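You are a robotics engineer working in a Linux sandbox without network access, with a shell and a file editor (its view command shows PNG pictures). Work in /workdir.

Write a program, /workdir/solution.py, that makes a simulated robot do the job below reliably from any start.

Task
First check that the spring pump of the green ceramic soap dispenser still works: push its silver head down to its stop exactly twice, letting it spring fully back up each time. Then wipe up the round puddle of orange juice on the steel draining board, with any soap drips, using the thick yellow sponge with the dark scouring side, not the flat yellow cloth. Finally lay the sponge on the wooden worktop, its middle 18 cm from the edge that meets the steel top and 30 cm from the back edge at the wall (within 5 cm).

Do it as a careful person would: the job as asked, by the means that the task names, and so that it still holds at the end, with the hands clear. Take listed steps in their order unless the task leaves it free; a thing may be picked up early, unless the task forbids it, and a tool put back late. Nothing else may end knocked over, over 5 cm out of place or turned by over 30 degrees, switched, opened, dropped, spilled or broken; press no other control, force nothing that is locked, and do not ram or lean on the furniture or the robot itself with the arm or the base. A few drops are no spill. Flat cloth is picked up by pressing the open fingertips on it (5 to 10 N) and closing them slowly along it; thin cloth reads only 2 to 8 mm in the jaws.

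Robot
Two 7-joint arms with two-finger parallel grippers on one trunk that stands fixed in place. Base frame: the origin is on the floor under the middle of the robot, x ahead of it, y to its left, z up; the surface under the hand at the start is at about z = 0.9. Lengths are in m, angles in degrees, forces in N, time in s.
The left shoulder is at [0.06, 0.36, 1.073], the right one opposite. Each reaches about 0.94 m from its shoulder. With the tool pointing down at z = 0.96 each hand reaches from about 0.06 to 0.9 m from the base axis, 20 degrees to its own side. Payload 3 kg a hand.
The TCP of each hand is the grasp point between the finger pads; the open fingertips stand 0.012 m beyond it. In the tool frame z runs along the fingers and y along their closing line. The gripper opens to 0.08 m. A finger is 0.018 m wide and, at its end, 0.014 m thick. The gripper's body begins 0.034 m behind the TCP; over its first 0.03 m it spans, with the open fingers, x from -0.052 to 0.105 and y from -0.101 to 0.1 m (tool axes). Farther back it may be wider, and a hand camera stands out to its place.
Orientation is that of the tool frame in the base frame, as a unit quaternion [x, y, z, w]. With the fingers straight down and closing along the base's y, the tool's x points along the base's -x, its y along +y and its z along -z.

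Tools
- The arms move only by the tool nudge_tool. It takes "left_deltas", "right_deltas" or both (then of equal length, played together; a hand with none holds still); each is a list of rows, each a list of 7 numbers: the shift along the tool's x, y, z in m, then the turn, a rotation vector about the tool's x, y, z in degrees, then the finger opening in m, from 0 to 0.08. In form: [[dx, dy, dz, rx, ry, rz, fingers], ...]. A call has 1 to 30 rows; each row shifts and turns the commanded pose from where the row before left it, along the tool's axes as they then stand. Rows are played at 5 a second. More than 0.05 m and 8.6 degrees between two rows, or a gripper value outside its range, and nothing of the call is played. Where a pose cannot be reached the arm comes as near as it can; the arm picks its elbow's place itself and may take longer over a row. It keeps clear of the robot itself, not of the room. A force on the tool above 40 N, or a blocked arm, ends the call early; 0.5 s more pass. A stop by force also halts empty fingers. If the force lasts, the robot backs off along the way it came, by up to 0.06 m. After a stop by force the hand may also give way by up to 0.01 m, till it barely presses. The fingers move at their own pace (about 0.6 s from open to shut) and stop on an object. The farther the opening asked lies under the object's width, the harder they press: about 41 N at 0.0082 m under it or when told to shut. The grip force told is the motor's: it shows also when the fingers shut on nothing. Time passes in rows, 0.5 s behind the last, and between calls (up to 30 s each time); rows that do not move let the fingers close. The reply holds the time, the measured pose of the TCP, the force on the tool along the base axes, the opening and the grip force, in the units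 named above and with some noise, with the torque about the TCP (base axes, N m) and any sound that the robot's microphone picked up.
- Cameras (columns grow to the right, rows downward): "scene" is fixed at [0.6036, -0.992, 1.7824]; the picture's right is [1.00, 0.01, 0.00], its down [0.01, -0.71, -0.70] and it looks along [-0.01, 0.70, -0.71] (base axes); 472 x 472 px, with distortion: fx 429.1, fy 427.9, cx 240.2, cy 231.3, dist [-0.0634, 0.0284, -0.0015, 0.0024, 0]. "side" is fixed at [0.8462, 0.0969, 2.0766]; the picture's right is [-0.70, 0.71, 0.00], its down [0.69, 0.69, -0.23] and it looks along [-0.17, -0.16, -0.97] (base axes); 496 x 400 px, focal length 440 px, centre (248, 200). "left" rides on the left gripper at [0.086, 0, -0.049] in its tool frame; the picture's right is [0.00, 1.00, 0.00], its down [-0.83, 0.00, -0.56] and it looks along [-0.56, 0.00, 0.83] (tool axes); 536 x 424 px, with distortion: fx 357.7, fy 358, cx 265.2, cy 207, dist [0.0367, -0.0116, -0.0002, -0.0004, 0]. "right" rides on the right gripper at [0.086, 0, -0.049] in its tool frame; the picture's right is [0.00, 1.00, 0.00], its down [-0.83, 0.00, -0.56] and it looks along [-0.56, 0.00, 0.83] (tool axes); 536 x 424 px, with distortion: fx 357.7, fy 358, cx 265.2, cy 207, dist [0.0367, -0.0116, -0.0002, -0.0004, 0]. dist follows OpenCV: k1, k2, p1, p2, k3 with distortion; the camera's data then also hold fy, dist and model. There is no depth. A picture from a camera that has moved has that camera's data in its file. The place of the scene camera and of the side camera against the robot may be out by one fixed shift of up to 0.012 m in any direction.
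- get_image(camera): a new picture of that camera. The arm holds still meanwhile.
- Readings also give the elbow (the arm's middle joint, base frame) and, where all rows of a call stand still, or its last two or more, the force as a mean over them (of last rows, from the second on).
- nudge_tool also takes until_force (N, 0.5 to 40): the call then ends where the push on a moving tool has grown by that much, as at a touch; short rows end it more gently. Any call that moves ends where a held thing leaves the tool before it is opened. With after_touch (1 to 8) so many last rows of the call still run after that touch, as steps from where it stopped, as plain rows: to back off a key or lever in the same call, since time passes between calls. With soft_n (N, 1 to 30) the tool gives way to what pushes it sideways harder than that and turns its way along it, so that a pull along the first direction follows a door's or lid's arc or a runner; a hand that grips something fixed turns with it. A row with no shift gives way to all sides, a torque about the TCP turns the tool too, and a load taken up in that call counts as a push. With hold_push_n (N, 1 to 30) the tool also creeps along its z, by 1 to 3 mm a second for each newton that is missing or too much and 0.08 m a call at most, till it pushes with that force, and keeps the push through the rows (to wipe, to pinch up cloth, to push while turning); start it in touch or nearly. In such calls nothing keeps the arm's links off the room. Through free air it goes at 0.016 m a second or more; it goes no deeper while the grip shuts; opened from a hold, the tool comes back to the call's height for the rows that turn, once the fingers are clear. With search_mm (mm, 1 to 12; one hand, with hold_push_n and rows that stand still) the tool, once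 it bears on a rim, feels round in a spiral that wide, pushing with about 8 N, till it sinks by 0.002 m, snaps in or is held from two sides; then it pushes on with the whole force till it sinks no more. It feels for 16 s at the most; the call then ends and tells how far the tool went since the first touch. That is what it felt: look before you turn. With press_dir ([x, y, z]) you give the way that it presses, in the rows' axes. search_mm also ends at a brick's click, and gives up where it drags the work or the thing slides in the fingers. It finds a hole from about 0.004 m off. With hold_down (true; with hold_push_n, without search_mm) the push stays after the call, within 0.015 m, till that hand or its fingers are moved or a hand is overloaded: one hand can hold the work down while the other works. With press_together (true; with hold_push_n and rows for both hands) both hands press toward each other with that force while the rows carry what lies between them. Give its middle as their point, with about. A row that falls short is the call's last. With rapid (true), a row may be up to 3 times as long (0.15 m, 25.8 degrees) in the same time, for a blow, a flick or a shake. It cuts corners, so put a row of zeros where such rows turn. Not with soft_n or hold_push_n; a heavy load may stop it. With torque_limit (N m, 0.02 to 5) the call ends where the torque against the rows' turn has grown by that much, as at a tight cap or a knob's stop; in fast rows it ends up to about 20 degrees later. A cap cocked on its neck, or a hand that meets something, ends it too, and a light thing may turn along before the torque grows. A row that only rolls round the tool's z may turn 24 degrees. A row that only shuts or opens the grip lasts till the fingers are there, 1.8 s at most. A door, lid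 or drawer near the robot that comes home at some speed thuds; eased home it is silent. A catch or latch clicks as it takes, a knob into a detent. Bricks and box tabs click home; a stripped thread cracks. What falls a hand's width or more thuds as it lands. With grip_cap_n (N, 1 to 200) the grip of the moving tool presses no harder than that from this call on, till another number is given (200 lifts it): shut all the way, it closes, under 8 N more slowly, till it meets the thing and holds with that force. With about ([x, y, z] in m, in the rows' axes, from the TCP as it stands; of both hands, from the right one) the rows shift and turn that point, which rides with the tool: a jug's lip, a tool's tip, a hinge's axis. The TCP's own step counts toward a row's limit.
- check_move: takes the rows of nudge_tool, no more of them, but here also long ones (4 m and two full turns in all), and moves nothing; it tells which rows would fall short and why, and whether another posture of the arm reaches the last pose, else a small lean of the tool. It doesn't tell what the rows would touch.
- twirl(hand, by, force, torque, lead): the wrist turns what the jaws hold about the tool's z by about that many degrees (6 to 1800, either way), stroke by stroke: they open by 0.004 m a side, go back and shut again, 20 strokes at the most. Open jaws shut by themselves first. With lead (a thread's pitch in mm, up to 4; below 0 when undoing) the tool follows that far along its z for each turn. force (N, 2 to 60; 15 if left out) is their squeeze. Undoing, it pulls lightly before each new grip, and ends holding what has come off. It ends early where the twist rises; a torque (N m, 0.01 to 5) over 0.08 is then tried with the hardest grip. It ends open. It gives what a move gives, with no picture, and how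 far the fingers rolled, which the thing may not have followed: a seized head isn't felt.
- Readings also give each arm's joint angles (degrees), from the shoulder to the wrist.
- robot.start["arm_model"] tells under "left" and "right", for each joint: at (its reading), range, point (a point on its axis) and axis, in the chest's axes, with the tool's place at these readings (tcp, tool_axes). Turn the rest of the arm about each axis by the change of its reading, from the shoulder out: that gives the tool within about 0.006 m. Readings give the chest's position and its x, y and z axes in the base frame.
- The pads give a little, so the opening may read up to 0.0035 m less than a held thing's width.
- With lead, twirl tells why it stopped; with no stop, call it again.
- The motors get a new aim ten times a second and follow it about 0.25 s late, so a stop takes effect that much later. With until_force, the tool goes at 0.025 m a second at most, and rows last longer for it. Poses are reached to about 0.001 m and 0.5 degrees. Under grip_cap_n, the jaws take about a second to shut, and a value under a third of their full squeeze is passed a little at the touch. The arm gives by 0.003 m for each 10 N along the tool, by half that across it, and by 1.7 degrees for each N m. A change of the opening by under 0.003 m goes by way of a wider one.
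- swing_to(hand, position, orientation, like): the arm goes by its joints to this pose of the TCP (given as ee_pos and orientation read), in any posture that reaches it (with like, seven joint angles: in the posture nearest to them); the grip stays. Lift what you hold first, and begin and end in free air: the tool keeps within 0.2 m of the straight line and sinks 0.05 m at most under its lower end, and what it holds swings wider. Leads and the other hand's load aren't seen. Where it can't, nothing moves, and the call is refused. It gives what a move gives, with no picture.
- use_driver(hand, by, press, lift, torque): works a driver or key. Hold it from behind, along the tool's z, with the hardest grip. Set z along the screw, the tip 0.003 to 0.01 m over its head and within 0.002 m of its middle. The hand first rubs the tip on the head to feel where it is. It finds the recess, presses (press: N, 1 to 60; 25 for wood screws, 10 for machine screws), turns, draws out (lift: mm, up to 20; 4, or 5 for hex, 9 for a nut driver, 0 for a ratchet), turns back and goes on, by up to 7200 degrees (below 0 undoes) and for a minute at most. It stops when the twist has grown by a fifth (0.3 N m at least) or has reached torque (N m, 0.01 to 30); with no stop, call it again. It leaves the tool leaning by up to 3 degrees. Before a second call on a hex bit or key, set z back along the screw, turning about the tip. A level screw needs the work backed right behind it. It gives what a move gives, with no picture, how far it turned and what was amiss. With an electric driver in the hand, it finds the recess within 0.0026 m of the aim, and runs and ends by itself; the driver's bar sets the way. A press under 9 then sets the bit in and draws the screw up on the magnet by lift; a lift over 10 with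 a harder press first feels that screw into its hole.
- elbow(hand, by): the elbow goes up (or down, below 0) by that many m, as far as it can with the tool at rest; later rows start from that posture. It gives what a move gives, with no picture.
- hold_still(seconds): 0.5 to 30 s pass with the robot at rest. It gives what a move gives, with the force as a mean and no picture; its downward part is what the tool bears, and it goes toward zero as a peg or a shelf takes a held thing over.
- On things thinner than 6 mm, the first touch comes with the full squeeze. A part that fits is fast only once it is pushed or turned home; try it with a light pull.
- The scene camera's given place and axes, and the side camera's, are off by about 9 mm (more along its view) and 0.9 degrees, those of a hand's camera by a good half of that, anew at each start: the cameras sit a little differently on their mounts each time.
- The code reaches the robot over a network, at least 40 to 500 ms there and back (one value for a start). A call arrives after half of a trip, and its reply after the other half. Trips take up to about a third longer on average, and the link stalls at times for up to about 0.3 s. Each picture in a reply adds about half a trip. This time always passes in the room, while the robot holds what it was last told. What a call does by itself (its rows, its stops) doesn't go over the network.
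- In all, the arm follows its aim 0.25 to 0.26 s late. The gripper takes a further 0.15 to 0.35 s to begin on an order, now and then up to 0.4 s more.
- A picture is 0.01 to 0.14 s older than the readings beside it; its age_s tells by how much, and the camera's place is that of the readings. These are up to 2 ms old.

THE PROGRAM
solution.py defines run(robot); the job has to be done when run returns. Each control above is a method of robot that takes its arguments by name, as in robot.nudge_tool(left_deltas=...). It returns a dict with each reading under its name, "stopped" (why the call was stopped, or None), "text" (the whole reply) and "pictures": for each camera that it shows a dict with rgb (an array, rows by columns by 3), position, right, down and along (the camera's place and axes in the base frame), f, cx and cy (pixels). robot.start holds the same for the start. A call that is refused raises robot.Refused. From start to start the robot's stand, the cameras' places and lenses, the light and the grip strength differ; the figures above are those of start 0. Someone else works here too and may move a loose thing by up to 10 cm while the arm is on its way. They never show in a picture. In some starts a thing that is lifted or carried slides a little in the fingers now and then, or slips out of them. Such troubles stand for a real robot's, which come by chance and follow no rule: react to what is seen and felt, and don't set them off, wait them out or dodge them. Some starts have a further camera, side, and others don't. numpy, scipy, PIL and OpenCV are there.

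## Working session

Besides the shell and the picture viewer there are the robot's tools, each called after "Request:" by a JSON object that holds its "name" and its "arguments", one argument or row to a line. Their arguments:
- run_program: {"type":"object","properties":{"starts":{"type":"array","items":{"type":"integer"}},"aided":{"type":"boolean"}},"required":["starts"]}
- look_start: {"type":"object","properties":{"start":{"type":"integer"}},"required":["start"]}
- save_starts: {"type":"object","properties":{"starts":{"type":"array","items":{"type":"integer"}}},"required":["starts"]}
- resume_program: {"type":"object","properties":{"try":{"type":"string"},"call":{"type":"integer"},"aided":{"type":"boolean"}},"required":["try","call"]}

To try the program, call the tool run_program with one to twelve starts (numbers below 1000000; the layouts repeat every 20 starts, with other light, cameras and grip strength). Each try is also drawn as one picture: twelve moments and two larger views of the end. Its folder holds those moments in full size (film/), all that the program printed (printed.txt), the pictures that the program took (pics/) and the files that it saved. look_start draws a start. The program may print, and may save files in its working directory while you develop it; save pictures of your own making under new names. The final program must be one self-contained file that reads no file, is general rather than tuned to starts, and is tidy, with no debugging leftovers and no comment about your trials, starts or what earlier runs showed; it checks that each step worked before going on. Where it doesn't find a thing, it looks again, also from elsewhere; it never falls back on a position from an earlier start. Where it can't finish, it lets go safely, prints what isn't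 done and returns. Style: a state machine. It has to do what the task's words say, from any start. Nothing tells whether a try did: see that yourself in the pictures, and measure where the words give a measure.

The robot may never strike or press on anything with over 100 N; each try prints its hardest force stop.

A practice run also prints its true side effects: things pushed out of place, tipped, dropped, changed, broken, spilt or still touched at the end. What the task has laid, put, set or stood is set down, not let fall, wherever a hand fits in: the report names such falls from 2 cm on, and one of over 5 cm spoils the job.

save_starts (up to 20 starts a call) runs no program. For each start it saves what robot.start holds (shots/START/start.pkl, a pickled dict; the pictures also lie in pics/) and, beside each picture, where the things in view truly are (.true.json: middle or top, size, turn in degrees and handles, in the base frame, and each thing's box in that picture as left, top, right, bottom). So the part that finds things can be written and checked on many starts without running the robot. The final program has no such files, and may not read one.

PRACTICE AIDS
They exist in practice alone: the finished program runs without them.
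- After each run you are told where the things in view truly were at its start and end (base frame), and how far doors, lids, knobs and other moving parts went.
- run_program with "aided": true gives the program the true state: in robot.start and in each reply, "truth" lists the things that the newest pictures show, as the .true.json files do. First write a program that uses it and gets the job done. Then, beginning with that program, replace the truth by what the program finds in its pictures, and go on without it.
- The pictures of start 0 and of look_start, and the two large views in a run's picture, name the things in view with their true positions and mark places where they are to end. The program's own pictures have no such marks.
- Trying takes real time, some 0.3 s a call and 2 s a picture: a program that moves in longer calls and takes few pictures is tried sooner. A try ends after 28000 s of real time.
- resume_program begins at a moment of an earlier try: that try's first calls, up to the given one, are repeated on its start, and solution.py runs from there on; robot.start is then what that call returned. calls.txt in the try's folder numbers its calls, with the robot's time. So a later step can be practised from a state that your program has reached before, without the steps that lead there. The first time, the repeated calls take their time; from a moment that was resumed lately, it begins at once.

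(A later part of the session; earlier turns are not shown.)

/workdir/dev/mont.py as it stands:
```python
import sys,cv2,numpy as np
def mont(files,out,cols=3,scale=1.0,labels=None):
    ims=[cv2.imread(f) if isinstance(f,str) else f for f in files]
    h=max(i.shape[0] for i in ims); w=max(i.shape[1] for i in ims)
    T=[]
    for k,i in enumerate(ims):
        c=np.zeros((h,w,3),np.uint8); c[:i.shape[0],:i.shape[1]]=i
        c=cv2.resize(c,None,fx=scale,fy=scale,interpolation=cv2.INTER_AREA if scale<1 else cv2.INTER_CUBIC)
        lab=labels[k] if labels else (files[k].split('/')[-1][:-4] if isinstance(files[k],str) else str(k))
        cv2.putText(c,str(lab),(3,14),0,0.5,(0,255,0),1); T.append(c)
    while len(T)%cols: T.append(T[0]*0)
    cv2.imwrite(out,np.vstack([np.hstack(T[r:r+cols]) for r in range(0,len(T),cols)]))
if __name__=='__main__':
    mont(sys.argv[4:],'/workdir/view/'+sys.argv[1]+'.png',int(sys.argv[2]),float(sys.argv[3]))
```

```bash
cd /workdir/dev; cat p4_job.py
```

```text
# ---------------------------------------------------------------- the job

class State(Enum):
    SURVEY = auto()
    AIM = auto()
    FEEL = auto()
    PUSH = auto()
    APPROACH = auto()
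    GRASP = auto()
    HAND_OVER = auto()
    WIPE = auto()
    INSPECT = auto()
    LAY = auto()
    VERIFY = auto()
    RECOVER = auto()
    DONE = auto()


class Job:
    """Each state is the method of its name, which checks its own work and names the next state."""

    def __init__(self, robot):
        self.robot = robot
        readings = dict(robot.start)
        self.arms = self.left, self.right = Arm(robot, "left", readings), Arm(robot, "right", readings)
        self.arm = self.grip = self.yaw = None      # the arm at work and its hold on the sponge
        self.top = self.dispenser = self.sponge = self.puddle = self.room = self.supported = None
        self.views, self.wet = [], []
        self.head, self.strokes = None, 0
        self.pumped = self.wiped = self.laid = False

    def run(self):
        state, visits = State.SURVEY, Counter()
        while (state is not State.DONE and visits[state] < MAX_VISITS
               and sum(arm.knocks for arm in self.arms) < MAX_KNOCKS):
            visits[state] += 1
            try:
                state = getattr(self, state.name.lower())()
            except (Trouble, self.robot.Refused) as error:
                print(f"{state.name}: {error}")
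                state = State.RECOVER
        self.finish()

    def finish(self):
        try:
            self.recover()
            for arm in self.arms:
                arm.stand_at(PARK)
        except (Trouble, self.robot.Refused) as error:
            print(f"The hands could not be parked: {error}")
        steps = {f"testing the pump ({self.strokes} of {STROKES} strokes made)": self.pumped,
                 "wiping the draining board": self.wiped, "laying the sponge on the worktop": self.laid}
        undone = [step for step, done in steps.items() if not done]
        print("Not done: " + "; ".join(undone) if undone else "Done.")

    def recover(self):
        """Set down whatever is held and get the hands up and open."""
        for arm in self.arms:
            if arm.opening == SQUEEZE:
                self.sponge = self.grip.sponge(arm)
            arm.let_go()
        return State.SURVEY

    def use(self, arm):
        self.arm = arm
        (self.right if arm is self.left else self.left).stand_at(PARK)

    # Finding things

    def survey(self):
        """Look with both hands, from further places if need be, till all that is needed next is found."""
        for lookout in LOOKOUTS:
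            for arm in sorted(self.arms, key=lambda arm: arm.position[2]):
                arm.stand_at(lookout)
            self.views = [arm.look() for arm in self.arms]
            missing = self.read_views()
            if not missing:
                if not self.pumped:
                    return State.AIM
                return State.VERIFY if self.wiped and self.at_goal() else State.APPROACH
        raise Trouble("cannot see the " + " or the ".join(missing))

    def read_views(self):
        top, bottle = find_worktop(self.views[1]), find_bottle(self.views)
        if top is None:
            return ["worktop"]
        found = (find_sponge(view, top, self.sponge) for view in self.views)
        self.sponge = next(filter(None, found), self.sponge)
        if self.puddle is None:
            self.puddle = find_puddle(self.views, top)
            if self.puddle is not None:
                self.wet.insert(0, self.puddle)
        needed = {"dispenser": bottle}
        if self.pumped:
            needed.update(sponge=self.sponge, puddle=self.puddle)
        missing = [name for name, thing in needed.items() if thing is None]
        if not missing:
            self.top = top
            if self.sponge:
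                top.clutter &= ~self.sponge.hides(self.views[1])
            if self.dispenser is None or norm(bottle - self.dispenser.xy) > 0.012:
                self.dispenser = Dispenser(bottle, find_spout(self.views, bottle))
        return missing

    # The pump

    def head_pose(self, above):
        return at(self.dispenser.xy, SURFACE + HEAD_HEIGHT + FINGERTIP_REACH + above), DOWN

    def aim(self):
        """Hold the shut fingers over the head and measure the dispenser from there."""
        self.use(min(self.arms, key=lambda arm: norm(self.dispenser.xy - arm.shoulder[:2])))
        self.arm.opening = 0.0
        self.arm.travel(backed_off(self.head_pose(0)))
        view = self.arm.look()
        bottle = find_bottle([view], self.dispenser.xy)
        if bottle is None or norm(bottle - self.dispenser.xy) > 0.015:
            raise Trouble("the dispenser is not where it was seen")
        self.dispenser = Dispenser(bottle, find_spout(self.views + [view], bottle))
        return State.FEEL

    def feel(self):
        """Touch the head too lightly to move it: it has to be there, and fully up after a stroke."""
        self.arm.go(self.head_pose(0.008), step=0.01)
        if not self.arm.touch_down(self.head_pose(-0.008)[0][2], 0.0008):
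            raise Trouble("the pump head is not under the fingers")
        if self.head is None:
            self.head = self.arm.position[2]
        if self.arm.position[2] < self.head - 0.003:
            return State.FEEL
        if self.strokes < STROKES:
            return State.PUSH
        self.pumped = True
        self.arm.let_go()
        return State.SURVEY if self.sponge is None or self.puddle is None else State.APPROACH

    def push(self):
        """One stroke: down in small steps till the head gives no more, then up and off it."""
        bottle = find_bottle([self.arm.look()], self.dispenser.xy)
        if bottle is None or norm(bottle - self.arm.position[:2]) > 0.008:
            raise Trouble("the dispenser is not where it was seen")
        if not any(self.arm.meets_stop() for _ in range(10)):
            raise Trouble("the pump's stop was not felt")
        if self.head - self.arm.position[2] < 0.006:
            raise Trouble("the pump head does not give")
        self.strokes += 1
        if not any((patch & self.dispenser.drips()).sum() > 0.8 * patch.sum() for patch in self.wet):
            self.wet.append(self.dispenser.drips())
        self.arm.move([self.head_pose(0.02)], 0.005)
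        return State.FEEL

    # Taking the sponge

    def choose_grip(self):
        """The right hand's wiping grip if there is room for it, else any grip that fetches the sponge."""
        options = []
        for arm, yaw in product(self.arms, (wrap(self.sponge.yaw), wrap(self.sponge.yaw + 180))):
            off_wall = level_axes(yaw) @ -self.top.to_wall
            grips = [(Grip.leaning(off_wall, 0, 0.031, 0), 0.002), (Grip.leaning(off_wall, 20, 0.035, 0.007), 0.0)]
            if arm is self.right:
                grips.append((WIPING_GRIP, 0.02))
            for grip, bonus in grips:
                clearance = Space(self.room, arm, grip).clearance(self.sponge.xy, yaw)
                score = min(clearance, 0.025) + bonus * (clearance > 0.004) - 2e-5 * arm.twist(self.sponge.xy, yaw)
                options.append((score, arm, yaw, grip))
        score, *choice = max(options, key=lambda option: option[0])
        if score < -0.025:
            raise Trouble("there is no room to grip the sponge")
        return choice

    def approach(self):
        """Choose hand and grip, and measure the sponge from above."""
        self.room = Room(self.top, self.dispenser)
        arm, self.yaw, self.grip = self.choose_grip()
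        self.use(arm)
        arm.travel(backed_off(self.grip.pose(self.sponge.xy, self.yaw)))
        expected, self.sponge = self.sponge, find_sponge(arm.look(), self.top, self.sponge)
        if self.sponge is None:
            raise Trouble("the sponge is not where it was seen")
        self.yaw += wrap(self.sponge.yaw - self.yaw, 180)
        if self.sponge.lies_like(expected, 0.025) and self.space().clearance(self.sponge.xy, self.yaw) > -0.004:
            return State.GRASP
        if self.sponge.lies_like(expected, 0.003):
            raise Trouble("there is no room to grip the sponge")
        return State.APPROACH

    def grasp(self):
        """Look once more from close by, feel the way in, squeeze and lift a little."""
        arm, pose = self.arm, self.grip.pose(self.sponge.xy, self.yaw)
        arm.go(backed_off(pose), backed_off(pose, pose[0][2] + 0.055), step=0.025)
        seen = find_sponge(arm.look(), self.top, self.sponge)
        if seen is None or not seen.lies_like(self.sponge, 0.018):
            raise Trouble("the sponge is not where it was seen")
        arm.go(pose, step=0.005, until_force=6)
        arm.take()
        known = self.top.wood | self.puddle | COUNTER.spanned_by(self.sponge.corners())
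        self.supported = convex(known if self.supported is None else known | self.supported)
        if self.wiped:
            return State.LAY if arm is self.right else State.HAND_OVER
        return State.WIPE if self.grip is WIPING_GRIP else State.HAND_OVER

    def space(self, lift=0.0):
        return Space(self.room, self.arm, self.grip, lift)

    def route(self, end):
        return self.space(CARRY_LIFT).route(self.grip.sponge(self.arm), end, self.supported)

    def carry(self, route):
        """Carry the sponge just over the counter, so that it cannot fall far."""
        self.arm.go(*(self.grip.pose(place.xy, place.yaw, CARRY_LIFT) for place in route), step=0.025)

    def hand_over(self):
        """Set the sponge on a dry, flat spot where the right hand can take it for wiping."""
        seam = self.top.from_seam(COUNTER.xy)
        uneven = ~self.supported | (-RIM_WIDTH < seam) & (seam < 0) | (self.top.from_wall(COUNTER.xy) < FROM_WALL)
        ground = np.minimum(COUNTER.distance_to(np.any([self.puddle, *self.wet], 0)) - SPONGE_LENGTH / 2,
                            COUNTER.distance_to(uneven) - SPONGE_WIDTH / 4)[COUNTER.cells(PLACES.xy)]
        giver, taker = self.space(), Space(self.room, self.right, WIPING_GRIP)
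        spare = np.stack([
            np.min([ground, giver.clearance(PLACES.xy, yaw),
                    np.maximum(taker.clearance(PLACES.xy, yaw), taker.clearance(PLACES.xy, wrap(yaw + 180)))], 0)
            for yaw in YAWS], -1)
        if spare.max() < 0.01:
            raise Trouble("there is no free spot for the sponge")
        detour = norm(PLACES.xy - COUNTER.xy[self.puddle].mean(0), axis=-1)[..., None]
        score = np.minimum(spare, 0.03) - 0.06 * detour - 3e-5 * np.abs(YAWS)
        row, column, yaw = np.unravel_index(np.argmax(score), score.shape)
        self.sponge = Sponge(PLACES.xy[row, column], YAWS[yaw])
        self.carry(self.route(self.sponge))
        self.arm.let_go()
        return State.SURVEY

    # Wiping

    def wipe(self):
        """Wipe the next wet patch to and fro under a steady, light push."""
        if not self.wet:
            return State.INSPECT
        arm, space = self.arm, self.space(-0.005)
        now = self.grip.sponge(arm).yaw
        plans = {yaw: space.lanes(self.wet[0], yaw) for yaw in range(-165, 166, 5)}
        yaw = max(plans, key=lambda yaw: plans[yaw][1] - 1e-4 * abs(yaw - now))
        way, beyond = plans[yaw]
        if beyond < -0.012:
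            raise Trouble("a wet patch is out of the sponge's reach")
        self.carry(self.route(Sponge(way[0], yaw)))
        if not arm.touch_down(LOWEST, 0.002):
            raise Trouble("the sponge does not reach the steel")
        for xy in way[1:]:
            position, rotation = self.grip.pose(xy, yaw)
            stroke = [arm.pose] * 3 + [(at(position, arm.position[2]), rotation)] * 3
            done = arm.follow(stroke, 0.01, hold_push_n=WIPE_FORCE, press_dir=rotation.inv().apply(-UP).tolist())
            if not done or arm.read("mean force")[2] < WIPE_FORCE / 3:
                raise Trouble("the sponge did not stay on the steel")
        self.wet.pop(0)
        arm.move([self.grip.pose(way[-1], yaw, CARRY_LIFT)], 0.008)
        return State.WIPE

    def inspect(self):
        """Take the sponge aside and let the free hand look for juice that is left."""
        route, middle = self.route(self.resting_place()), COUNTER.xy[self.puddle].mean(0)
        near = [place for place in route if norm(place.xy - middle) < 0.27]
        self.carry(route[:len(near) + 1])
        juice = COUNTER.distance_to(self.puddle) < 0.04
        for lookout in LOOKOUTS[:2]:
            self.left.stand_at(lookout)
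            juice = opened(juice & juice_cells(self.left.look(), self.top), 1)
            if not juice.any():
                break
        self.left.stand_at(PARK)
        if juice.any():
            self.wet.append(juice)
            return State.WIPE
        self.wiped = True
        return State.LAY

    # Laying the sponge down

    def resting_place(self):
        """The pose close to the goal that leaves the hand most room."""
        grid, space = Grid.around(self.top.goal, 0.024, 0.004), self.space()
        miss = norm(grid.xy - self.top.goal, axis=-1)
        clearance = {yaw: np.where(miss < 0.025, space.clearance(grid.xy, yaw), -1) for yaw in YAWS}
        score = {yaw: np.minimum(clearance[yaw], 0.025) - 0.4 * miss - 1e-5 * abs(yaw) for yaw in YAWS}
        yaw = max(YAWS, key=lambda yaw: score[yaw].max())
        if clearance[yaw].max() < -0.005:
            raise Trouble("the sponge's place on the worktop is not free")
        return Sponge(grid.best(score[yaw]), yaw)

    def lay(self):
        self.sponge = self.resting_place()
        self.carry(self.route(self.sponge))
        self.arm.let_go()
        return State.VERIFY

    def at_goal(self):
        return self.sponge is not None and norm(self.sponge.xy - self.top.goal) < 0.034

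    def verify(self):
        """Measure from above where the sponge lies."""
        self.sponge = find_sponge(self.right.look(), self.top, self.sponge)
        if not self.at_goal():
            raise Trouble("the sponge does not lie at its place")
        self.laid = True
        print(f"The sponge lies {self.top.from_seam(self.sponge.xy):.3f} m from the steel "
              f"and {self.top.from_wall(self.sponge.xy):.3f} m from the wall.")
        return State.DONE


def run(robot):
    Job(robot).run()
```

```bash
cd /workdir/dev; cat p2_vision.py
```

```text
# ---------------------------------------------------------------- seeing

# Outline of one dark fingertip in an exactly mounted hand camera, jaws open:
# image x, image y (at focal length 1), depth, and the outward normal.
FINGERTIP = np.array([
    [0.440, 0.349, 0.092, 0.0, -1.0], [0.460, 0.349, 0.092, 0.0, -1.0],
    [0.480, 0.349, 0.092, 0.0, -1.0], [0.500, 0.349, 0.092, 0.0, -1.0],
    [0.407, 0.375, 0.097, -1.0, 0.0], [0.392, 0.410, 0.101, -1.0, 0.0],
    [0.390, 0.430, 0.102, -1.0, 0.0], [0.391, 0.450, 0.102, -1.0, 0.0],
    [0.395, 0.470, 0.100, -1.0, 0.0], [0.401, 0.490, 0.098, -1.0, 0.1],
    [0.540, 0.370, 0.089, 0.9, -0.4], [0.561, 0.410, 0.084, 0.9, -0.4]])


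def to_pixels(picture, local):
    """Pixels of points given in the camera's axes."""
    depth = np.maximum(local[..., 2], 1e-3)
    x, y = (np.clip(local[..., i] / depth, -1.2, 1.2) for i in (0, 1))
    k1, k2, p1, p2, k3 = picture.get("dist", np.zeros(5))
    r = x * x + y * y
    scale = 1 + r * (k1 + r * (k2 + r * k3))
    u = x * scale + 2 * p1 * x * y + p2 * (r + 2 * x * x)
    v = y * scale + 2 * p2 * x * y + p1 * (r + 2 * y * y)
    return np.stack([u * picture["f"] + picture["cx"],
                     v * picture.get("fy", picture["f"]) + picture["cy"]], -1)


def read_pixels(image, pixels):
    """Bilinear values of an image, 0 outside it."""
    return ndimage.map_coordinates(image, [pixels[..., 1], pixels[..., 0]], np.float32, order=1)


def mounting_error(picture):
    """Shift of a hand camera along its own axes, found from where it sees the open fingertips."""
    grey = np.log(cv2.GaussianBlur(picture["rgb"].mean(2), (0, 0), 1.0) + 10)
    outline = np.vstack([FINGERTIP, FINGERTIP * [-1, 1, 1, -1, 1]])
    shift = np.zeros(3)
    for step, band in ((0.002, 0.014), (0.0004, 0.006)):
        shifts = shift + step * np.array(list(product(range(-6, 7), range(-6, 7), range(-10, 11))))
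        outer, inner = (
            read_pixels(grey, to_pixels(
                picture, at(outline[:, :2] + side * outline[:, 3:], 1) * outline[:, 2:3] - shifts[:, None]))
            for side in (band, -band))
        score = (np.tanh(2 * (outer - inner)) * (inner > 0) * (outer > 0)).mean(1)
        shift = shifts[np.argmax(score)]
    return shift, score.max()


def neutral_colour(picture):
    """Colour of the greyer half of a picture, which stands for the camera's cast."""
    colours = picture["rgb"][::4, ::4].reshape(-1, 3).astype(np.float32) + 1
    colours = colours[(colours.max(1) > 0.5 * np.median(colours.max(1))) & (colours.max(1) < 250)]
    saturation = 1 - colours.min(1) / colours.max(1)
    return np.median(colours[saturation <= np.median(saturation)], 0)


class View:
    """A hand camera's picture with its corrected place and its colour masks."""

    def __init__(self, picture, shift, neutral, fingers):
        self.picture = picture
        self.axes = np.array([picture["right"], picture["down"], picture["along"]])
        self.origin = np.asarray(picture["position"]) + shift @ self.axes
        hidden = np.zeros(picture["rgb"].shape[:2], np.uint8)
        for corners in fingers:
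            cv2.fillConvexPoly(hidden, cv2.convexHull(self.project(corners).astype(np.int32)), 1)
        self.seen = hidden == 0
        rgb = cv2.GaussianBlur(picture["rgb"].astype(np.float32), (0, 0), 1.0) / neutral
        hue, saturation, self.value = cv2.split(cv2.cvtColor(rgb, cv2.COLOR_RGB2HSV))
        red, green, blue = cv2.split(rgb)
        self.teal = self.seen & (green - red > 0.045 * (green + red + 0.05)) & (blue > 0.8 * green)
        self.dark = self.seen & (self.value < 0.42)
        self.yellow = self.seen & (hue > 42) & (hue < 75) & (saturation > 0.72) & ~self.dark
        self.orange = self.seen & (hue > 15) & (hue < 44) & (saturation > 0.27) & (self.value > 0.55)

    def project(self, points):
        return to_pixels(self.picture, (points - self.origin) @ self.axes.T)

    def sample(self, image, points):
        return read_pixels(image.astype(np.float32), self.project(points))


@dataclass
class Dispenser:
    xy: np.ndarray
    spout: float            # heading of the spout

    def drips(self):
        """Cells of COUNTER that soap from the spout may spread over."""
        relative = COUNTER.xy - self.xy
        return ((norm(relative - SPOUT_LENGTH * heading(self.spout), axis=-1) < DRIP_RADIUS)
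                & (norm(relative, axis=-1) > BOTTLE_RADIUS + 0.006))


@dataclass
class Sponge:
    xy: np.ndarray
    yaw: float              # heading of its long side

    def corners(self, margin=0.0):
        half = np.array([SPONGE_LENGTH, SPONGE_WIDTH]) / 2 + margin
        return self.xy + np.array(list(product((-1, 1), repeat=2))) * half @ level_axes(self.yaw)

    def covers(self, xy, margin):
        half = np.array([SPONGE_LENGTH, SPONGE_WIDTH]) / 2 + margin
        return np.all(np.abs((xy - self.xy) @ level_axes(self.yaw).T) < half, -1)

    def hides(self, view):
        """Cells of COUNTER that it hides in a view."""
        foot, eye = self.corners(0.012), view.origin
        stretch = (eye[2] - SURFACE) / (eye[2] - SURFACE - SPONGE_HEIGHT)
        return COUNTER.spanned_by(np.vstack([foot, eye[:2] + (foot - eye[:2]) * stretch]))

    def lies_like(self, other, tolerance):
        return norm(self.xy - other.xy) < tolerance and abs(wrap(self.yaw - other.yaw, 180)) < 12


def bottle_match(view, xy, band):
    """How well a teal cylinder standing at each xy fits the outline in the view."""
    sight = xy - view.origin[:2]
    distance = np.maximum(norm(sight, axis=-1, keepdims=True), 1.5 * BOTTLE_RADIUS)
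    across = sight[..., ::-1] * [-1, 1] / distance
    half = BOTTLE_RADIUS / np.sqrt(1 - (BOTTLE_RADIUS / distance) ** 2)
    heights = SURFACE + np.linspace(0.005, 0.075, 5)

    def shows(mask, offset):
        return view.sample(mask, at((xy + offset * across)[..., None, :], heights))

    edges = [shows(view.teal, side * (half - band)) * shows(view.seen & ~view.teal, side * (half + band))
             for side in (-1, 1)]
    return np.mean(edges, (0, -1))


def find_bottle(views, near=None):
    """Axis of the dispenser where all the views agree on it, or None."""
    grid = Grid((0.3, -0.4), (1.0, 0.4), 0.008) if near is None else Grid.around(near, 0.024, 0.004)
    score = np.min([bottle_match(view, grid.xy, 0.012) for view in views], 0)
    if score.max() < 0.5:
        return None
    grid = Grid.around(grid.best(ndimage.gaussian_filter(score, 1.0)), 0.015, 0.001)
    score = sum(bottle_match(view, grid.xy, band) for view in views for band in (0.002, 0.004, 0.007))
    return grid.best(ndimage.gaussian_filter(score, 1.5))


def find_spout(views, xy):
    """Heading of the chrome spout: the spoke round the head that is a bright ridge in every view."""
    angles = np.arange(0.0, 360.0, 2.0)
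    spokes = heading(angles)[:, None, None] * np.linspace(0.028, SPOUT_LENGTH - 0.012, 10)[:, None, None]
    across = heading(angles + 90)[:, None, None] * np.linspace(-0.009, 0.009, 19)[:, None]
    points = at(xy + spokes + across, SURFACE + SPOUT_HEIGHT)
    score = 0
    for view in views:
        profile = np.log(view.sample(view.picture["rgb"][..., 0], points) + 5)
        flanks = np.maximum(profile[..., :3].min(2), profile[..., -3:].min(2))
        seen = view.sample(view.seen, points).min(2) > 0.5
        ridge = np.median(np.where(seen, profile[..., 6:13].max(2) - flanks, 0.1), 1)
        score = score + np.log(np.maximum(ridge, 0) + 0.03)
    return angles[np.argmax(ndimage.gaussian_filter1d(score, 1.5, mode="wrap"))]


def stands_out(view, sponge):
    """Whether its top is far darker than what lies beside three of its sides; a basin fades out instead."""
    side = np.column_stack([np.ones(9), np.linspace(-0.7, 0.7, 9)])
    sides = np.array([side, -side, side[:, ::-1], -side[:, ::-1]])
    half = np.array([SPONGE_LENGTH, SPONGE_WIDTH]) / 2
    inner, outer = (
        view.sample(view.value, at(sponge.xy + sides * (half + margin) @ level_axes(sponge.yaw),
                                   SURFACE + SCOURER_HEIGHT)).mean(1) for margin in (-0.016, 0.012))
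    return np.sum(outer > 2.1 * inner) >= 3


def find_sponge(view, top, expected=None):
    """The scouring side: a dark rectangle of the sponge's size beside yellow or where expected, or None."""
    height = SURFACE + SCOURER_HEIGHT
    dark, light, yellow = (view.sample(mask, at(SEARCH.xy, height))
                           for mask in (view.dark, view.seen & ~view.dark, view.yellow))
    awaited = norm(SEARCH.xy - expected.xy, axis=-1) < 0.04 if expected else np.zeros(dark.shape, bool)
    likely = (awaited | (cv2.blur(yellow, (19, 19)) > 0.008)) & (top.from_seam(SEARCH.xy) > -BOARD_WIDTH - 0.06)
    window = Grid.around((0, 0), 11 * SEARCH.step, SEARCH.step).xy
    best, rough = 0.65, None
    for yaw in range(0, 180, 10):
        inside, edge, outside = (Sponge(np.zeros(2), yaw).covers(window, m) for m in (-0.004, 0.005, 0.015))
        ring = outside & ~edge
        score = (cv2.filter2D(dark, -1, inside / inside.sum())
                 * cv2.filter2D(light, -1, ring / ring.sum()) * likely)
        if score.max() > best:
            best, rough = score.max(), Sponge(SEARCH.best(score), yaw)
    if rough is None or not (awaited[SEARCH.cells(rough.xy)] or stands_out(view, rough)):
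        return None
    grid = Grid.around(rough.xy, 0.07, 0.001)
    pad = largest(opened((view.sample(view.dark, at(grid.xy, height)) > 0.5) & rough.covers(grid.xy, 0.012), 3))
    centre, sides, angle = cv2.minAreaRect((grid.xy[pad] * 1000).astype(np.float32))
    if np.abs(np.sort(sides) / 1000 - (SPONGE_WIDTH, SPONGE_LENGTH)).max() > 0.017:
        return rough
    return Sponge(np.array(centre) / 1000, angle + (90 if sides[1] > sides[0] else 0))


def edge_line(mask, seen, axis):
    """A point and the direction of a mask's straight far edge along x (axis 0) or y (axis 1)."""
    beyond = np.roll(seen & ~mask, -3, axis)
    last = mask.shape[axis] - 1 - np.argmax(np.flip(mask, axis), axis)
    lines = np.arange(len(last))
    cells = (last, lines) if axis == 0 else (lines, last)
    points = COUNTER.xy[cells][mask[cells] & beyond[cells]]
    if len(points) < 25:
        return None
    slope, offset = stats.siegelslopes(points[:, axis] + COUNTER.step / 2, points[:, 1 - axis])
    point, direction = np.array([offset, 0.0]), np.array([slope, 1.0]) / np.hypot(slope, 1)
    return (point, direction) if axis == 0 else (point[::-1], direction[::-1])


@dataclass
class Worktop:
    corner: np.ndarray      # where the seam with the steel meets the wall
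    to_wall: np.ndarray     # unit vectors
    to_steel: np.ndarray
    wood: np.ndarray        # cells of COUNTER: the top, and what stands on it
    clutter: np.ndarray

    @property
    def goal(self):
        return self.corner - FROM_WALL * self.to_wall - FROM_SEAM * self.to_steel

    def from_wall(self, xy):
        return (self.corner - xy) @ self.to_wall

    def from_seam(self, xy):
        return (self.corner - xy) @ self.to_steel


def find_worktop(view):
    """The wooden top with its two edges and the things on it, or None."""
    points = at(COUNTER.xy, SURFACE)
    seen = view.sample(view.seen, points) > 0.99
    bare = view.sample(view.orange, points) > 0.5
    wood = largest(opened(bare, 2))
    back, seam = edge_line(wood, seen, 0), edge_line(wood, seen, 1)
    if wood.sum() * COUNTER.step ** 2 < 0.06 or back is None or seam is None or abs(back[1] @ seam[1]) > 0.1:
        return None
    along = np.linalg.solve(np.column_stack([back[1], -seam[1]]), seam[0] - back[0])[0]
    to_wall = heading((bearing(seam[1]) + bearing(back[1]) - 90) / 2)
    top = Worktop(back[0] + along * back[1], to_wall, to_wall[::-1] * [-1, 1], convex(wood), wood)
    glass = cv2.morphologyEx(view.value, cv2.MORPH_BLACKHAT, disc(4)) > 0.15 * view.value
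    glass = view.sample(cv2.dilate(glass.astype(np.uint8), disc(1)), points) > 0.3
    inner = ndimage.binary_erosion(top.wood & seen, disc(3))
    top.clutter = opened(ndimage.binary_fill_holes(closed((glass | ~bare) & inner, 3)), 1)
    return top


def juice_cells(view, top):
    """Cells of COUNTER on the steel that look orange; mirror images may be among them."""
    steel = (top.from_seam(COUNTER.xy) < -0.015) & (top.from_wall(COUNTER.xy) > 0.03)
    return steel & (view.sample(view.orange, at(COUNTER.xy, SURFACE)) > 0.5)


def find_puddle(views, top):
    """Cells of the round orange patch that lies at the same place in all the views, or None."""
    masks = [juice_cells(view, top) for view in views]
    core = largest(opened(np.all(masks, 0), 3))
    if core.sum() * COUNTER.step ** 2 < 0.0008:
        return None
    return opened(np.any(masks, 0), 3) & ndimage.binary_dilation(core, disc(4))
```

```bash
cd /workdir/dev; cat xbody.py; cat mkx.py; cat tail.py; cat soap3.py; ls /workdir/runs | tail -30
```

```text
_FINAL_LOOK=False
def _experiment(job, L):
    p0=np.array(L.start['left_ee_pos']); name=_SC[min(_SC,key=lambda k:norm(p0-k))]; print('scenario',name)
    S={}
    def shot(tag):
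        a=job.right; job.use(a); a.let_go()
        if 'b' not in S: S['b']=job.dispenser.xy.copy()
        P=(at(S['b']+(-0.08,0),1.125),DOWN); a.travel(P)
        for _ in range(2): a.move([P]*3,0.01)
        V=[a.look() for _ in range(3)]; v=V[0]; g=Grid.around(S['b']+(-0.05,0),0.08,0.0007)
        rgb=np.mean([w.picture['rgb'].astype(np.float32) for w in V],0)
        np.save(tag+'.npy',np.stack([v.sample(rgb[...,c],at(g.xy,0.897)) for c in(2,1,0)],-1))
    sv=job.survey; n={'s':0}
    def survey():
        r=sv(); n['s']+=1
        if n['s']==1: shot('s0')
        if n['s']==2: shot('s1')
        return r
    job.survey=survey
    ow=job.wipe
    def wipe():
        if len(job.wet)!=1 or name=='A':
            r=ow(); job.right.look(); return r
        a=job.arm; b=job.dispenser.xy; y0=wrap(job.dispenser.spout-180); D0=0.086
        def P(D,t,dy=0): return Sponge(b-D*heading(y0+dy)+t*heading(y0+dy+90),y0+dy)
        def arc(dy): return P(max(0.081,D0-0.076*(1-np.cos(np.radians(dy)))),0,dy)
        R,Lf=-0.084,0.065
        def lane(D): return [[P(D,R)],[P(D,Lf)],[P(D,R)]]
        if name=='B': W=lane(D0)+lane(D0+0.022)+lane(D0)
        if name=='D': W=lane(D0)+lane(D0+0.022)+[[arc(30)],[arc(d) for d in range(25,-31,-5)],[arc(d) for d in range(-25,31,5)],[P(D0+0.03,0,30)]]
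        if name=='E': W=[[P(D0,0)],[P(D0,0)]*8,[P(D0+0.05,0)]]+lane(D0+0.022)+lane(D0)
        if name=='F': W=[[arc(45)],[arc(d) for d in range(40,-36,-5)],[arc(d) for d in range(-30,46,5)]]+lane(D0+0.022)+[[arc(45)],[arc(d) for d in range(40,-36,-5)],[arc(d) for d in range(-30,46,5)],[P(D0+0.03,0,45)]]
        job.carry(job.route(W[0][0])); a.touch_down(LOWEST,0.002)
        for st in W[1:]:
            way=[(at(p,a.position[2]),r) for p,r in(job.grip.pose(s.xy,s.yaw) for s in st)]
            a.follow([a.pose]*3+way+way[-1:]*2,0.01,hold_push_n=WIPE_FORCE,press_dir=a.rotation.inv().apply(-UP).tolist())
        job.wet.pop(0); e=W[-1][-1]; a.move([job.grip.pose(e.xy,e.yaw,CARRY_LIFT)],0.008); a.look()
        return State.WIPE
    job.wipe=wipe
    og=job.grasp
    def grasp():
        r=og()
        if job.arm is job.right: job.right.look()
        return r
    job.grasp=grasp
    of=job.finish
    def finish(): of(); shot('s2')
    job.finish=finish
import sys,pickle
sc=dict(a.split('=') for a in sys.argv[1:])
K={tuple(pickle.load(open(f'/workdir/shots/{s}/start.pkl','rb'))['left_ee_pos']):v for s,v in sc.items()}
open('/workdir/dev/x.py','w').write('\n_SC=%r\n'%{tuple(map(float,k)):v for k,v in K.items()}+open('/workdir/dev/xbody.py').read())


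# ---- dev logging
import pickle as _pk, time as _tm
class _Log:
    def __init__(s, robot):
        s._r = robot; s.start = robot.start; s.Refused = robot.Refused; s.f = open('log.txt', 'w'); s.n = 0; s.last = robot.start; s.T = {}
    def w(s, *a): print(*a, file=s.f, flush=True)
    def tr(s, r):
        t = r.get('truth') or []
        if isinstance(t, dict): t = t['things']
        for x in t:
            if x['name'] in ('scouring sponge', 'soap dispenser', 'soap pump', 'tumbler'):
                v = (x['centre'], x.get('now'), x.get('top_z'))
                if s.T.get(x['name']) != v: s.w('      truth', x['name'], v, x.get('corners', ''))
                s.T[x['name']] = v
    def nudge_tool(s, **k):
        r = s._r.nudge_tool(**k); s.last = r
        h = 'left' if 'left_deltas' in k else 'right'
        s.w('  t%.1f' % r['t'], h[0], len(k[h + '_deltas']), [q for q in k if 'deltas' not in q and q != 'press_dir'] or '', r[h + '_ee_pos'], 'F', r.get(h + '_mean force', r[h + '_force']), 'g', r[h + '_finger_gap'], r[h + '_gripper_force'], 'J', [round(j) for j in r[h + '_joint angles']], r['stopped'] or '')
        s.tr(r)
        return r
    def get_image(s, camera):
        r = s._r.get_image(camera=camera); s.n += 1
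        _pk.dump({'pic': r['pictures'][camera], 'cam': camera, 'truth': r.get('truth'), 'read': {k: v for k, v in s.last.items() if k != 'pictures'}}, open('v%02d.pkl' % s.n, 'wb'))
        cv2.imwrite('v%02d.png' % s.n, r['pictures'][camera]['rgb'][:, :, ::-1])
        s.w('  look', camera, s.n); s.tr(r)
        return r
    def __getattr__(s, n): return getattr(s._r, n)
def run(robot):
    np.set_printoptions(precision=4, suppress=True)
    L = _Log(robot); job = Job(L)
    def hook(name):
        f = getattr(job, name)
        def g():
            L.w(name.upper()); t = _tm.process_time()
            try: return f()
            except Exception as e: L.w('  !!', repr(e)); raise
            finally: L.w('  = cpu %.1f' % (_tm.process_time() - t), job.dispenser if name in ('survey', 'aim') else '', job.sponge if name in ('survey', 'approach', 'lay') else '', job.top.goal if name == 'survey' and job.top else '')
        setattr(job, name, g)
    for st in State:
        if st is not State.DONE: hook(st.name.lower())
    if '_experiment' in globals(): _experiment(job, L)
    job.run()
    if _FINAL_LOOK:
        for a in job.arms: a.stand_at(LOOKOUTS[0])
        for a in job.arms: a.look()
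_FINAL_LOOK = True
import sys,glob,cv2,numpy as np
sys.path.insert(0,'/workdir/dev'); from mont import mont
def diff(A,B,gain=2000):
    A,B=np.log(A+5).astype(np.float32),np.log(B+5).astype(np.float32)
    _,M=cv2.findTransformECC(B[...,1],A[...,1],np.eye(2,3,dtype=np.float32),cv2.MOTION_TRANSLATION,(3,60,1e-6),None,5)
    A=cv2.warpAffine(A,M,A.shape[1::-1],flags=cv2.INTER_LINEAR|cv2.WARP_INVERSE_MAP,borderMode=cv2.BORDER_REPLICATE)
    D=cv2.GaussianBlur(B-A,(0,0),1.2); D-=np.median(D,(0,1))
    im=np.clip(128+D*gain,0,255).astype(np.uint8); cv2.circle(im,(114,186),51,(0,255,0),1); return im
ims=[];lab=[]
for d in sorted(sum([glob.glob(a) for a in sys.argv[1:]],[])):
    S=[np.load(f'{d}/s{k}.npy') for k in range(3)]
    ims+=[diff(S[0],S[1]),diff(S[0],S[2])]; lab+=[d.split('start')[-1]+' '+open(d+'/printed.txt').readline().split()[-1]+' pumped','wiped']
mont(ims,'/workdir/view/m.png',min(len(ims),6),1,lab)
006_start11
006_start12
006_start13
006_start14
007_start1021
007_start15
007_start16
007_start17
007_start18
007_start19
007_start2342
007_start50763
008_start1021
008_start16
008_start31415
008_start4094
008_start777
008_start88888
012_start100
012_start101
012_start102
012_start103
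012_start104
012_start105
012_start106
013_start107
013_start108
013_start109
013_start110
013_start111
```

```bash
cd /workdir/dev; cat fake.py | head -150; cat f1.py; cat ld.py; cat /workdir/runs/013_start107/log.txt | cut -c1-200 | tail -75
```

```text
"""Kinematic stand-in for the robot: real survey pictures, synthetic sponge; tests the planner and the state machine."""
import sys; sys.path.insert(0,'/workdir/dev')
exec(open('/workdir/dev/ld.py').read())
import io,contextlib,copy
np.set_printoptions(precision=3,suppress=True)
_fs=find_sponge; _fw=find_worktop; _fb=find_bottle; _fsp=find_spout; _jc=juice_cells; _fp=find_puddle
class Fake:
    class Refused(Exception): pass
    def __init__(s,sponge,bottle,slip=None,rng=None):
        s.sp=sponge; s.b=bottle; s.slip=slip; s.rng=rng; s.rows=0; s.held=None; s.trace=[]; s.calls=0
        s.P={'left':np.array([0.45,0.25,1.33]),'right':np.array([0.45,-0.2,1.33])}; s.R={h:DOWN for h in s.P}; s.g={h:0.08 for h in s.P}; s.F={h:0 for h in s.P}
        s.start=s.rd(None)
    def rd(s,stopped):
        r={'stopped':stopped}
        for h in s.P: r.update({h+'_ee_pos':s.P[h].copy(),h+'_orientation':s.R[h].as_quat(),h+'_finger_gap':s.g[h],h+'_gripper_force':13 if s.held and s.held[0]==h else 0,h+'_mean force':[0,0,s.F[h]]})
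        return r
    def nudge_tool(s,**k):
        s.calls+=1
        h='left' if 'left_deltas' in k else 'right'; s.F[h]=0
        for row in k[h+'_deltas']:
            assert norm(row[:3])<=0.05 and norm(row[3:6])<=8.6
            s.P[h]=s.P[h]+s.R[h].apply(row[:3]); s.R[h]=s.R[h]*Rotation.from_rotvec(np.radians(row[3:6]))
            if row[6]!=s.g[h]:
                s.g[h]=row[6]
                if row[6]==SQUEEZE and norm(s.P[h][:2]-s.sp.xy)<0.03:
                    s.held=(h,s.R[h].inv().apply(at(s.sp.xy,SURFACE)-s.P[h]),s.R[h].inv()*turn(s.sp.yaw))
                elif s.held and s.held[0]==h: s.held=None
            if s.g[h]==0 and s.P[h][2]<1.0743 and norm(s.P[h][:2]-s.b)<0.012:
                if 'until_force' in k: s.P[h][2]=1.0743; return s.rd('touch')
                s.F[h]=8
                if s.P[h][2]<=1.058: s.P[h][2]=1.058; s.F[h]=20
            if s.held and s.held[0]==h:
                c=s.P[h]+s.R[h].apply(s.held[1]); s.sp=Sponge(c[:2],bearing((s.R[h]*s.held[2]).apply([1,0,0])))
                s.rows+=1; s.trace.append((h,*s.sp.xy,s.sp.yaw,'hold_push_n' in k))
                if 'hold_push_n' in k: s.F[h]=5
                if 'until_force' in k and c[2]<SURFACE: s.P[h][2]+=SURFACE-c[2]; return s.rd('touch')
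                if s.slip is not None and s.rows==s.slip:
                    s.held=None; s.sp=Sponge(s.sp.xy+s.rng.normal(0,0.003,2),s.sp.yaw+s.rng.normal(0,5)); s.dropped=s.sp; return s.rd('left the tool')
        return s.rd(None)
def world(d):
    V=list(runviews(d)); S=[V[0][2],V[1][2]]; top=_fw(S[1]); b=_fb(S); b=_fb([V[2][2]],b)
    sp=_fs(S[0],top); top.clutter&=~sp.hides(S[1])
    return dict(S=S,top=top,b=b,spout=_fsp(S+[V[2][2]],b),sp=sp,pud=_fp(S,top))
def simulate(W,sponge=None,bottle=None,spout=None,slip=None,seed=0):
    G=globals(); f=Fake(sponge or W['sp'],W['b'] if bottle is None else bottle,slip,np.random.default_rng(seed))
    G['find_worktop']=lambda v:copy.deepcopy(W['top']); G['find_bottle']=lambda v,near=None:f.b; G['find_spout']=lambda v,b:W['spout'] if spout is None else spout
    G['find_sponge']=lambda v,t,e=None:Sponge(f.sp.xy.copy(),f.sp.yaw%180); G['find_puddle']=lambda v,t:W['pud'].copy(); G['juice_cells']=lambda v,t:np.zeros(W['pud'].shape,bool)
    Arm.look=lambda a:W['S'][a.name=='right']
    o=io.StringIO(); job=Job(f)
    with contextlib.redirect_stdout(o): job.run()
    return f,job,o.getvalue().strip().split('\n')
def brief(L):
    return '; '.join('%s x%d'%(k[:70],n) for k,n in Counter(L).items() if not k.startswith('The sponge lies'))
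exec(open('/workdir/dev/fake.py').read())
from multiprocessing import Pool
W={s:world('/workdir/runs/'+s) for s in('007_start50763','008_start777','008_start4094')}
def one(a):
    s,k=a; f,job,L=simulate(W[s],slip=k,seed=k); d=getattr(f,'dropped',None)
    return s,k,d,f.trace[k-1],f.calls,L
jobs=[]
for s in W:
    t=time.time(); f,job,L=simulate(W[s]); print(s,f.rows,f.calls,L,time.time()-t)
    jobs+=[(s,k) for k in range(6,f.rows,9)]
with Pool() as P:
    n=0
    for s,k,d,tr,c,L in P.imap(one,jobs):
        n+=1
        if L[-1]!='Done.' or len(L)>3: print(s[-5:],k,tr[0],tr[-1],d.xy,round(d.yaw),c,brief(L))
print(n)
import sys,glob,time,pickle; sys.path.insert(0,'/workdir/dev')
exec(open('/workdir/dev/final.py').read())
from mont import mont
np.set_printoptions(precision=1,suppress=True,linewidth=200)
def fingers(read,h):
    p=np.array(read[h+'_ee_pos']);R=Rotation.from_quat(read[h+'_orientation']);g=read[h+'_finger_gap']/2
    c=np.array([[x,g+y,z] for x in(-0.013,0.013) for y,z in((-0.003,0.014),(0.018,0.014),(-0.003,-0.04),(0.04,-0.04))])
    return [p+R.apply(c*[1,s,1]) for s in(-1,1)]
def sets():
  for d in sorted(glob.glob('/workdir/runs/005_start*')):
    X={n:pickle.load(open(f'{d}/{n}.pkl','rb')) for n in 'sl sr top hov sp1 sp2 pud'.split()}
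    cal={'left':(*mounting_error(X['sl']['pic']),neutral_colour(X['sl']['pic'])),'right':(*mounting_error(X['sr']['pic']),neutral_colour(X['sr']['pic']))}
    V={}
    for n in X:
        h='right' if n in('sr','top','hov') else 'left'
        V[n]=View(X[n]['pic'],cal[h][0],cal[h][2],fingers(X[n]['read'],h))
    T={t['name']:t for t in X['sl']['truth']}; sp=np.array(T['scouring sponge']['centre'][:2]); o=sp-[0.857,0.203]; ax=o+[0.595,0.02]
    yield d[-2:],V,sp,o,ax
def runviews(d):
    cal={}
    for f in sorted(glob.glob(d+'/v*.pkl')):
        X=pickle.load(open(f,'rb')); h=X['cam']
        if h not in ('left','right'): continue
        if h not in cal: cal[h]=(mounting_error(X['pic'])[0],neutral_colour(X['pic']))
        T=X['truth'] or []
        yield f[-7:-4],h,View(X['pic'],*cal[h],fingers(X['read'],h)),{t['name']:t for t in T}
  t133.0 r 15  [0.3098, 0.0022, 0.9463] F [-0.4, 0.0, -0.5] g 0.0281 12.7 J [-20, -26, 83, 143, 4, 47, 102] 
      truth scouring sponge ([0.313, -0.002, 0.936], None, 0.958) [[0.364, -0.007, 0.918], [0.309, 0.048, 0.917], [0.264, 0.002, 0.917], [0.319, -0.053, 0.918]]
  t136.1 r 15 ['until_force'] [0.3107, 0.0022, 0.9292] F [0.5, -1.3, 1.1] g 0.0284 13.6 J [-25, -28, 89, 144, 8, 45, 100] stopped in row 13 (right hand): the force on the tool changed by as much as wa
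      truth scouring sponge ([0.314, -0.001, 0.92], None, 0.943) [[0.365, -0.006, 0.901], [0.308, 0.048, 0.902], [0.264, 0.003, 0.905], [0.32, -0.052, 0.901]]
  t140.5 r 19 ['hold_push_n'] [0.4057, 0.0986, 0.9258] F [-1.22, -0.87, 4.43] g 0.0284 13.4 J [-62, -38, 116, 117, 14, 51, 93] 
      truth scouring sponge ([0.408, 0.095, 0.919], None, 0.94) [[0.459, 0.088, 0.927], [0.403, 0.144, 0.927], [0.359, 0.098, 0.902], [0.413, 0.043, 0.902]]
  t144.8 r 19 ['hold_push_n'] [0.3098, 0.0028, 0.9252] F [3.46, 1.71, 5.53] g 0.0284 13.4 J [-26, -29, 90, 144, 11, 44, 99] 
      truth scouring sponge ([0.315, 0.001, 0.919], None, 0.941) [[0.366, -0.004, 0.902], [0.314, 0.05, 0.903], [0.266, 0.007, 0.934], [0.321, -0.051, 0.926]]
  t147.4 r 10 ['hold_push_n'] [0.3381, -0.0288, 0.9257] F [-1.3, 1.71, 5.19] g 0.0284 13.8 J [-27, -28, 86, 147, 9, 41, 95] 
      truth scouring sponge ([0.341, -0.031, 0.918], None, 0.94) [[0.391, -0.036, 0.9], [0.335, 0.018, 0.901], [0.291, -0.027, 0.901], [0.347, -0.082, 0.927]]
  t151.8 r 19 ['hold_push_n'] [0.4368, 0.0667, 0.9252] F [-1.51, -1.25, 5.22] g 0.0284 13.8 J [-64, -37, 115, 120, 14, 48, 90] 
      truth scouring sponge ([0.439, 0.062, 0.918], None, 0.94) [[0.49, 0.056, 0.926], [0.434, 0.112, 0.926], [0.39, 0.066, 0.902], [0.444, 0.011, 0.902]]
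  t156.2 r 19 ['hold_push_n'] [0.3414, -0.027, 0.9253] F [1.28, 1.79, 5.32] g 0.0284 13.4 J [-28, -29, 87, 146, 11, 41, 94] 
      truth scouring sponge ([0.346, -0.029, 0.918], None, 0.941) [[0.397, -0.034, 0.902], [0.341, 0.02, 0.902], [0.297, -0.024, 0.926], [0.352, -0.08, 0.926]]
  t158.7 r 10 ['hold_push_n'] [0.3087, 0.0004, 0.9261] F [2.66, -1.53, 5.25] g 0.0284 13.9 J [-25, -30, 89, 144, 12, 44, 98] 
      truth scouring sponge ([0.313, -0.004, 0.919], None, 0.941) [[0.364, -0.009, 0.902], [0.308, 0.045, 0.9], [0.265, 0.002, 0.928], [0.319, -0.055, 0.901]]
  t160.1 r 3  [0.3092, 0.0018, 0.9456] F [0.1, 0.0, -0.1] g 0.0285 13.1 J [-21, -31, 84, 143, 12, 47, 97] 
      truth scouring sponge ([0.313, -0.002, 0.935], None, 0.958) [[0.364, -0.007, 0.918], [0.309, 0.047, 0.917], [0.264, 0.002, 0.917], [0.318, -0.053, 0.918]]
  = cpu 1.3   
  look right 19
      truth scouring sponge ([0.312, -0.002, 0.935], None, 0.958) [[0.364, -0.007, 0.918], [0.308, 0.047, 0.917], [0.263, 0.001, 0.917], [0.318, -0.053, 0.918]]
WIPE
  t164.4 r 13  [0.4306, -0.1172, 0.9476] F [-0.9, -0.3, -0.7] g 0.0285 13.4 J [-15, -17, 53, 159, -3, 13, 42] 
      truth scouring sponge ([0.435, -0.117, 0.937], None, 0.96) [[0.476, -0.149, 0.919], [0.475, -0.084, 0.92], [0.398, -0.085, 0.919], [0.398, -0.149, 0.919]]
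  t167.2 r 15 ['until_force'] [0.4297, -0.1167, 0.9307] F [-0.5, 0.2, 0.7] g 0.0285 12.9 J [-22, -15, 59, 159, -8, 10, 46] stopped in row 11 (right hand): the force on the tool changed by as much as w
      truth scouring sponge ([0.435, -0.117, 0.921], None, 0.943) [[0.475, -0.149, 0.904], [0.475, -0.085, 0.903], [0.396, -0.086, 0.902], [0.398, -0.15, 0.905]]
  t171.6 r 19 ['hold_push_n'] [0.4314, 0.0234, 0.926] F [0.01, -1.39, 4.2] g 0.0283 13.6 J [-64, -17, 113, 140, -8, 18, 59] 
      truth scouring sponge ([0.436, 0.022, 0.918], None, 0.94) [[0.476, -0.01, 0.902], [0.476, 0.053, 0.927], [0.398, 0.053, 0.927], [0.399, -0.01, 0.902]]
  t176.0 r 19 ['hold_push_n'] [0.4321, -0.1141, 0.9259] F [-0.72, 5.09, 4.22] g 0.0282 12.7 J [-26, -14, 63, 159, -10, 9, 48] 
      truth scouring sponge ([0.437, -0.111, 0.919], None, 0.943) [[0.479, -0.141, 0.934], [0.473, -0.074, 0.905], [0.401, -0.078, 0.903], [0.398, -0.143, 0.935]]
  t178.1 r 8 ['hold_push_n'] [0.4516, -0.1176, 0.926] F [-2.13, 2.1, 5.64] g 0.0283 13.2 J [-34, -12, 68, 156, -14, 9, 49] 
      truth scouring sponge ([0.455, -0.116, 0.919], None, 0.942) [[0.496, -0.147, 0.928], [0.495, -0.084, 0.901], [0.417, -0.086, 0.902], [0.416, -0.147, 0.902]]
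  t182.7 r 20 ['hold_push_n'] [0.4532, 0.0214, 0.9258] F [-0.08, -1.34, 4.56] g 0.0283 13.4 J [-70, -18, 118, 138, -6, 19, 56] 
      truth scouring sponge ([0.458, 0.021, 0.919], None, 0.94) [[0.498, -0.013, 0.902], [0.498, 0.051, 0.927], [0.42, 0.052, 0.927], [0.42, -0.011, 0.902]]
  t187.1 r 19 ['hold_push_n'] [0.4526, -0.1141, 0.9253] F [-0.21, 5.07, 5.48] g 0.0279 13.1 J [-37, -12, 71, 156, -13, 8, 49] 
      truth scouring sponge ([0.458, -0.11, 0.919], None, 0.943) [[0.5, -0.141, 0.935], [0.494, -0.074, 0.906], [0.422, -0.078, 0.903], [0.419, -0.143, 0.934]]
  t189.2 r 8 ['hold_push_n'] [0.4324, -0.118, 0.9259] F [2.02, 2.19, 5.88] g 0.0283 13.4 J [-26, -14, 63, 159, -8, 9, 46] 
      truth scouring sponge ([0.438, -0.117, 0.919], None, 0.942) [[0.48, -0.148, 0.903], [0.478, -0.084, 0.903], [0.401, -0.085, 0.9], [0.4, -0.147, 0.927]]
  t190.4 r 3  [0.4303, -0.1178, 0.9462] F [0.0, 1.0, 0.3] g 0.028 13.0 J [-16, -17, 54, 159, -2, 13, 41] 
      truth scouring sponge ([0.436, -0.118, 0.936], None, 0.959) [[0.476, -0.15, 0.919], [0.475, -0.086, 0.919], [0.398, -0.086, 0.917], [0.398, -0.15, 0.918]]
  = cpu 1.1   
  look right 20
WIPE
  = cpu 0.0   
  look right 21
INSPECT
  t194.3 r 10  [0.4937, -0.2143, 0.9485] F [-0.6, -0.2, 0.3] g 0.028 12.7 J [-31, -14, 52, 156, -11, 14, 48] 
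      truth scouring sponge ([0.499, -0.216, 0.938], None, 0.961) [[0.545, -0.194, 0.921], [0.47, -0.175, 0.92], [0.454, -0.237, 0.92], [0.529, -0.257, 0.921]]
  t196.2 l 7  [0.3586, 0.1798, 1.3305] F [-0.8, 0.4, -0.1] g 0.08 0.1 J [59, -35, -17, 111, -10, 102, 42] 
      truth scouring sponge ([0.498, -0.215, 0.938], None, 0.96) [[0.545, -0.194, 0.92], [0.47, -0.175, 0.919], [0.454, -0.237, 0.92], [0.529, -0.256, 0.92]]
  look left 22
  t198.4 l 7  [0.3211, 0.4606, 1.3486] F [0.1, -0.2, 0.1] g 0.08 0.0 J [51, -58, -28, 112, -27, 119, 21] 
      truth scouring sponge ([0.499, -0.216, 0.937], None, 0.96) [[0.545, -0.195, 0.92], [0.47, -0.175, 0.919], [0.454, -0.238, 0.919], [0.529, -0.257, 0.92]]
  = cpu 1.1   
LAY
  t202.4 r 13  [0.6096, -0.3098, 0.9477] F [0.1, 0.1, -0.5] g 0.028 12.9 J [-106, -28, 114, 123, 3, 48, 98] 
      truth scouring sponge ([0.61, -0.315, 0.938], None, 0.96) [[0.642, -0.355, 0.921], [0.642, -0.278, 0.919], [0.578, -0.278, 0.919], [0.578, -0.355, 0.92]]
  t205.2 r 15 ['until_force'] [0.609, -0.3103, 0.9321] F [1.0, -0.8, 1.6] g 0.028 13.2 J [-107, -29, 116, 124, 5, 47, 97] stopped in row 11 (right hand): the force on the tool changed by as much as wa
      truth scouring sponge ([0.609, -0.316, 0.923], None, 0.945) [[0.641, -0.356, 0.906], [0.641, -0.278, 0.905], [0.578, -0.278, 0.904], [0.577, -0.356, 0.905]]
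  t207.2 r 5  [0.6088, -0.31, 0.9316] F [-0.28, -0.06, 0.12] g 0.0799 0.0 J [-108, -29, 116, 124, 5, 47, 97] 
      truth scouring sponge ([0.608, -0.315, 0.921], None, 0.942) [[0.638, -0.358, 0.902], [0.639, -0.273, 0.912], [0.578, -0.272, 0.93], [0.577, -0.357, 0.912]]
  t209.8 r 10  [0.6085, -0.2324, 1.1152] F [-0.6, 0.1, 0.0] g 0.0799 0.0 J [-90, -19, 102, 106, -4, 75, 104] 
  = cpu 1.0  Sponge(xy=array([ 0.61 , -0.318]), yaw=np.int64(-90)) 
VERIFY
  look right 23
  = cpu 0.4   
RECOVER
  = cpu 0.0   
  t213.6 r 12  [0.3195, -0.4591, 1.3507] F [0.6, 0.9, -0.7] g 0.0799 0.1 J [-22, -42, 0, 115, 0, 108, -22] 
  t216.7 r 12  [0.4703, -0.0336, 1.1219] F [0.6, -1.1, 0.8] g 0.0799 0.2 J [-22, -12, 57, 118, 10, 69, 31] 
  t217.8 r 3  [0.4727, -0.0321, 1.1255] F [-0.22, 0.22, 0.09] g 0.0799 0.1 J [-22, -11, 58, 117, 10, 69, 31] 
  t219.0 r 3  [0.4728, -0.0336, 1.1255] F [0.1, 0.08, -0.1] g 0.0799 0.0 J [-22, -11, 57, 117, 10, 70, 31] 
  look right 24
  look right 25
  look right 26
```

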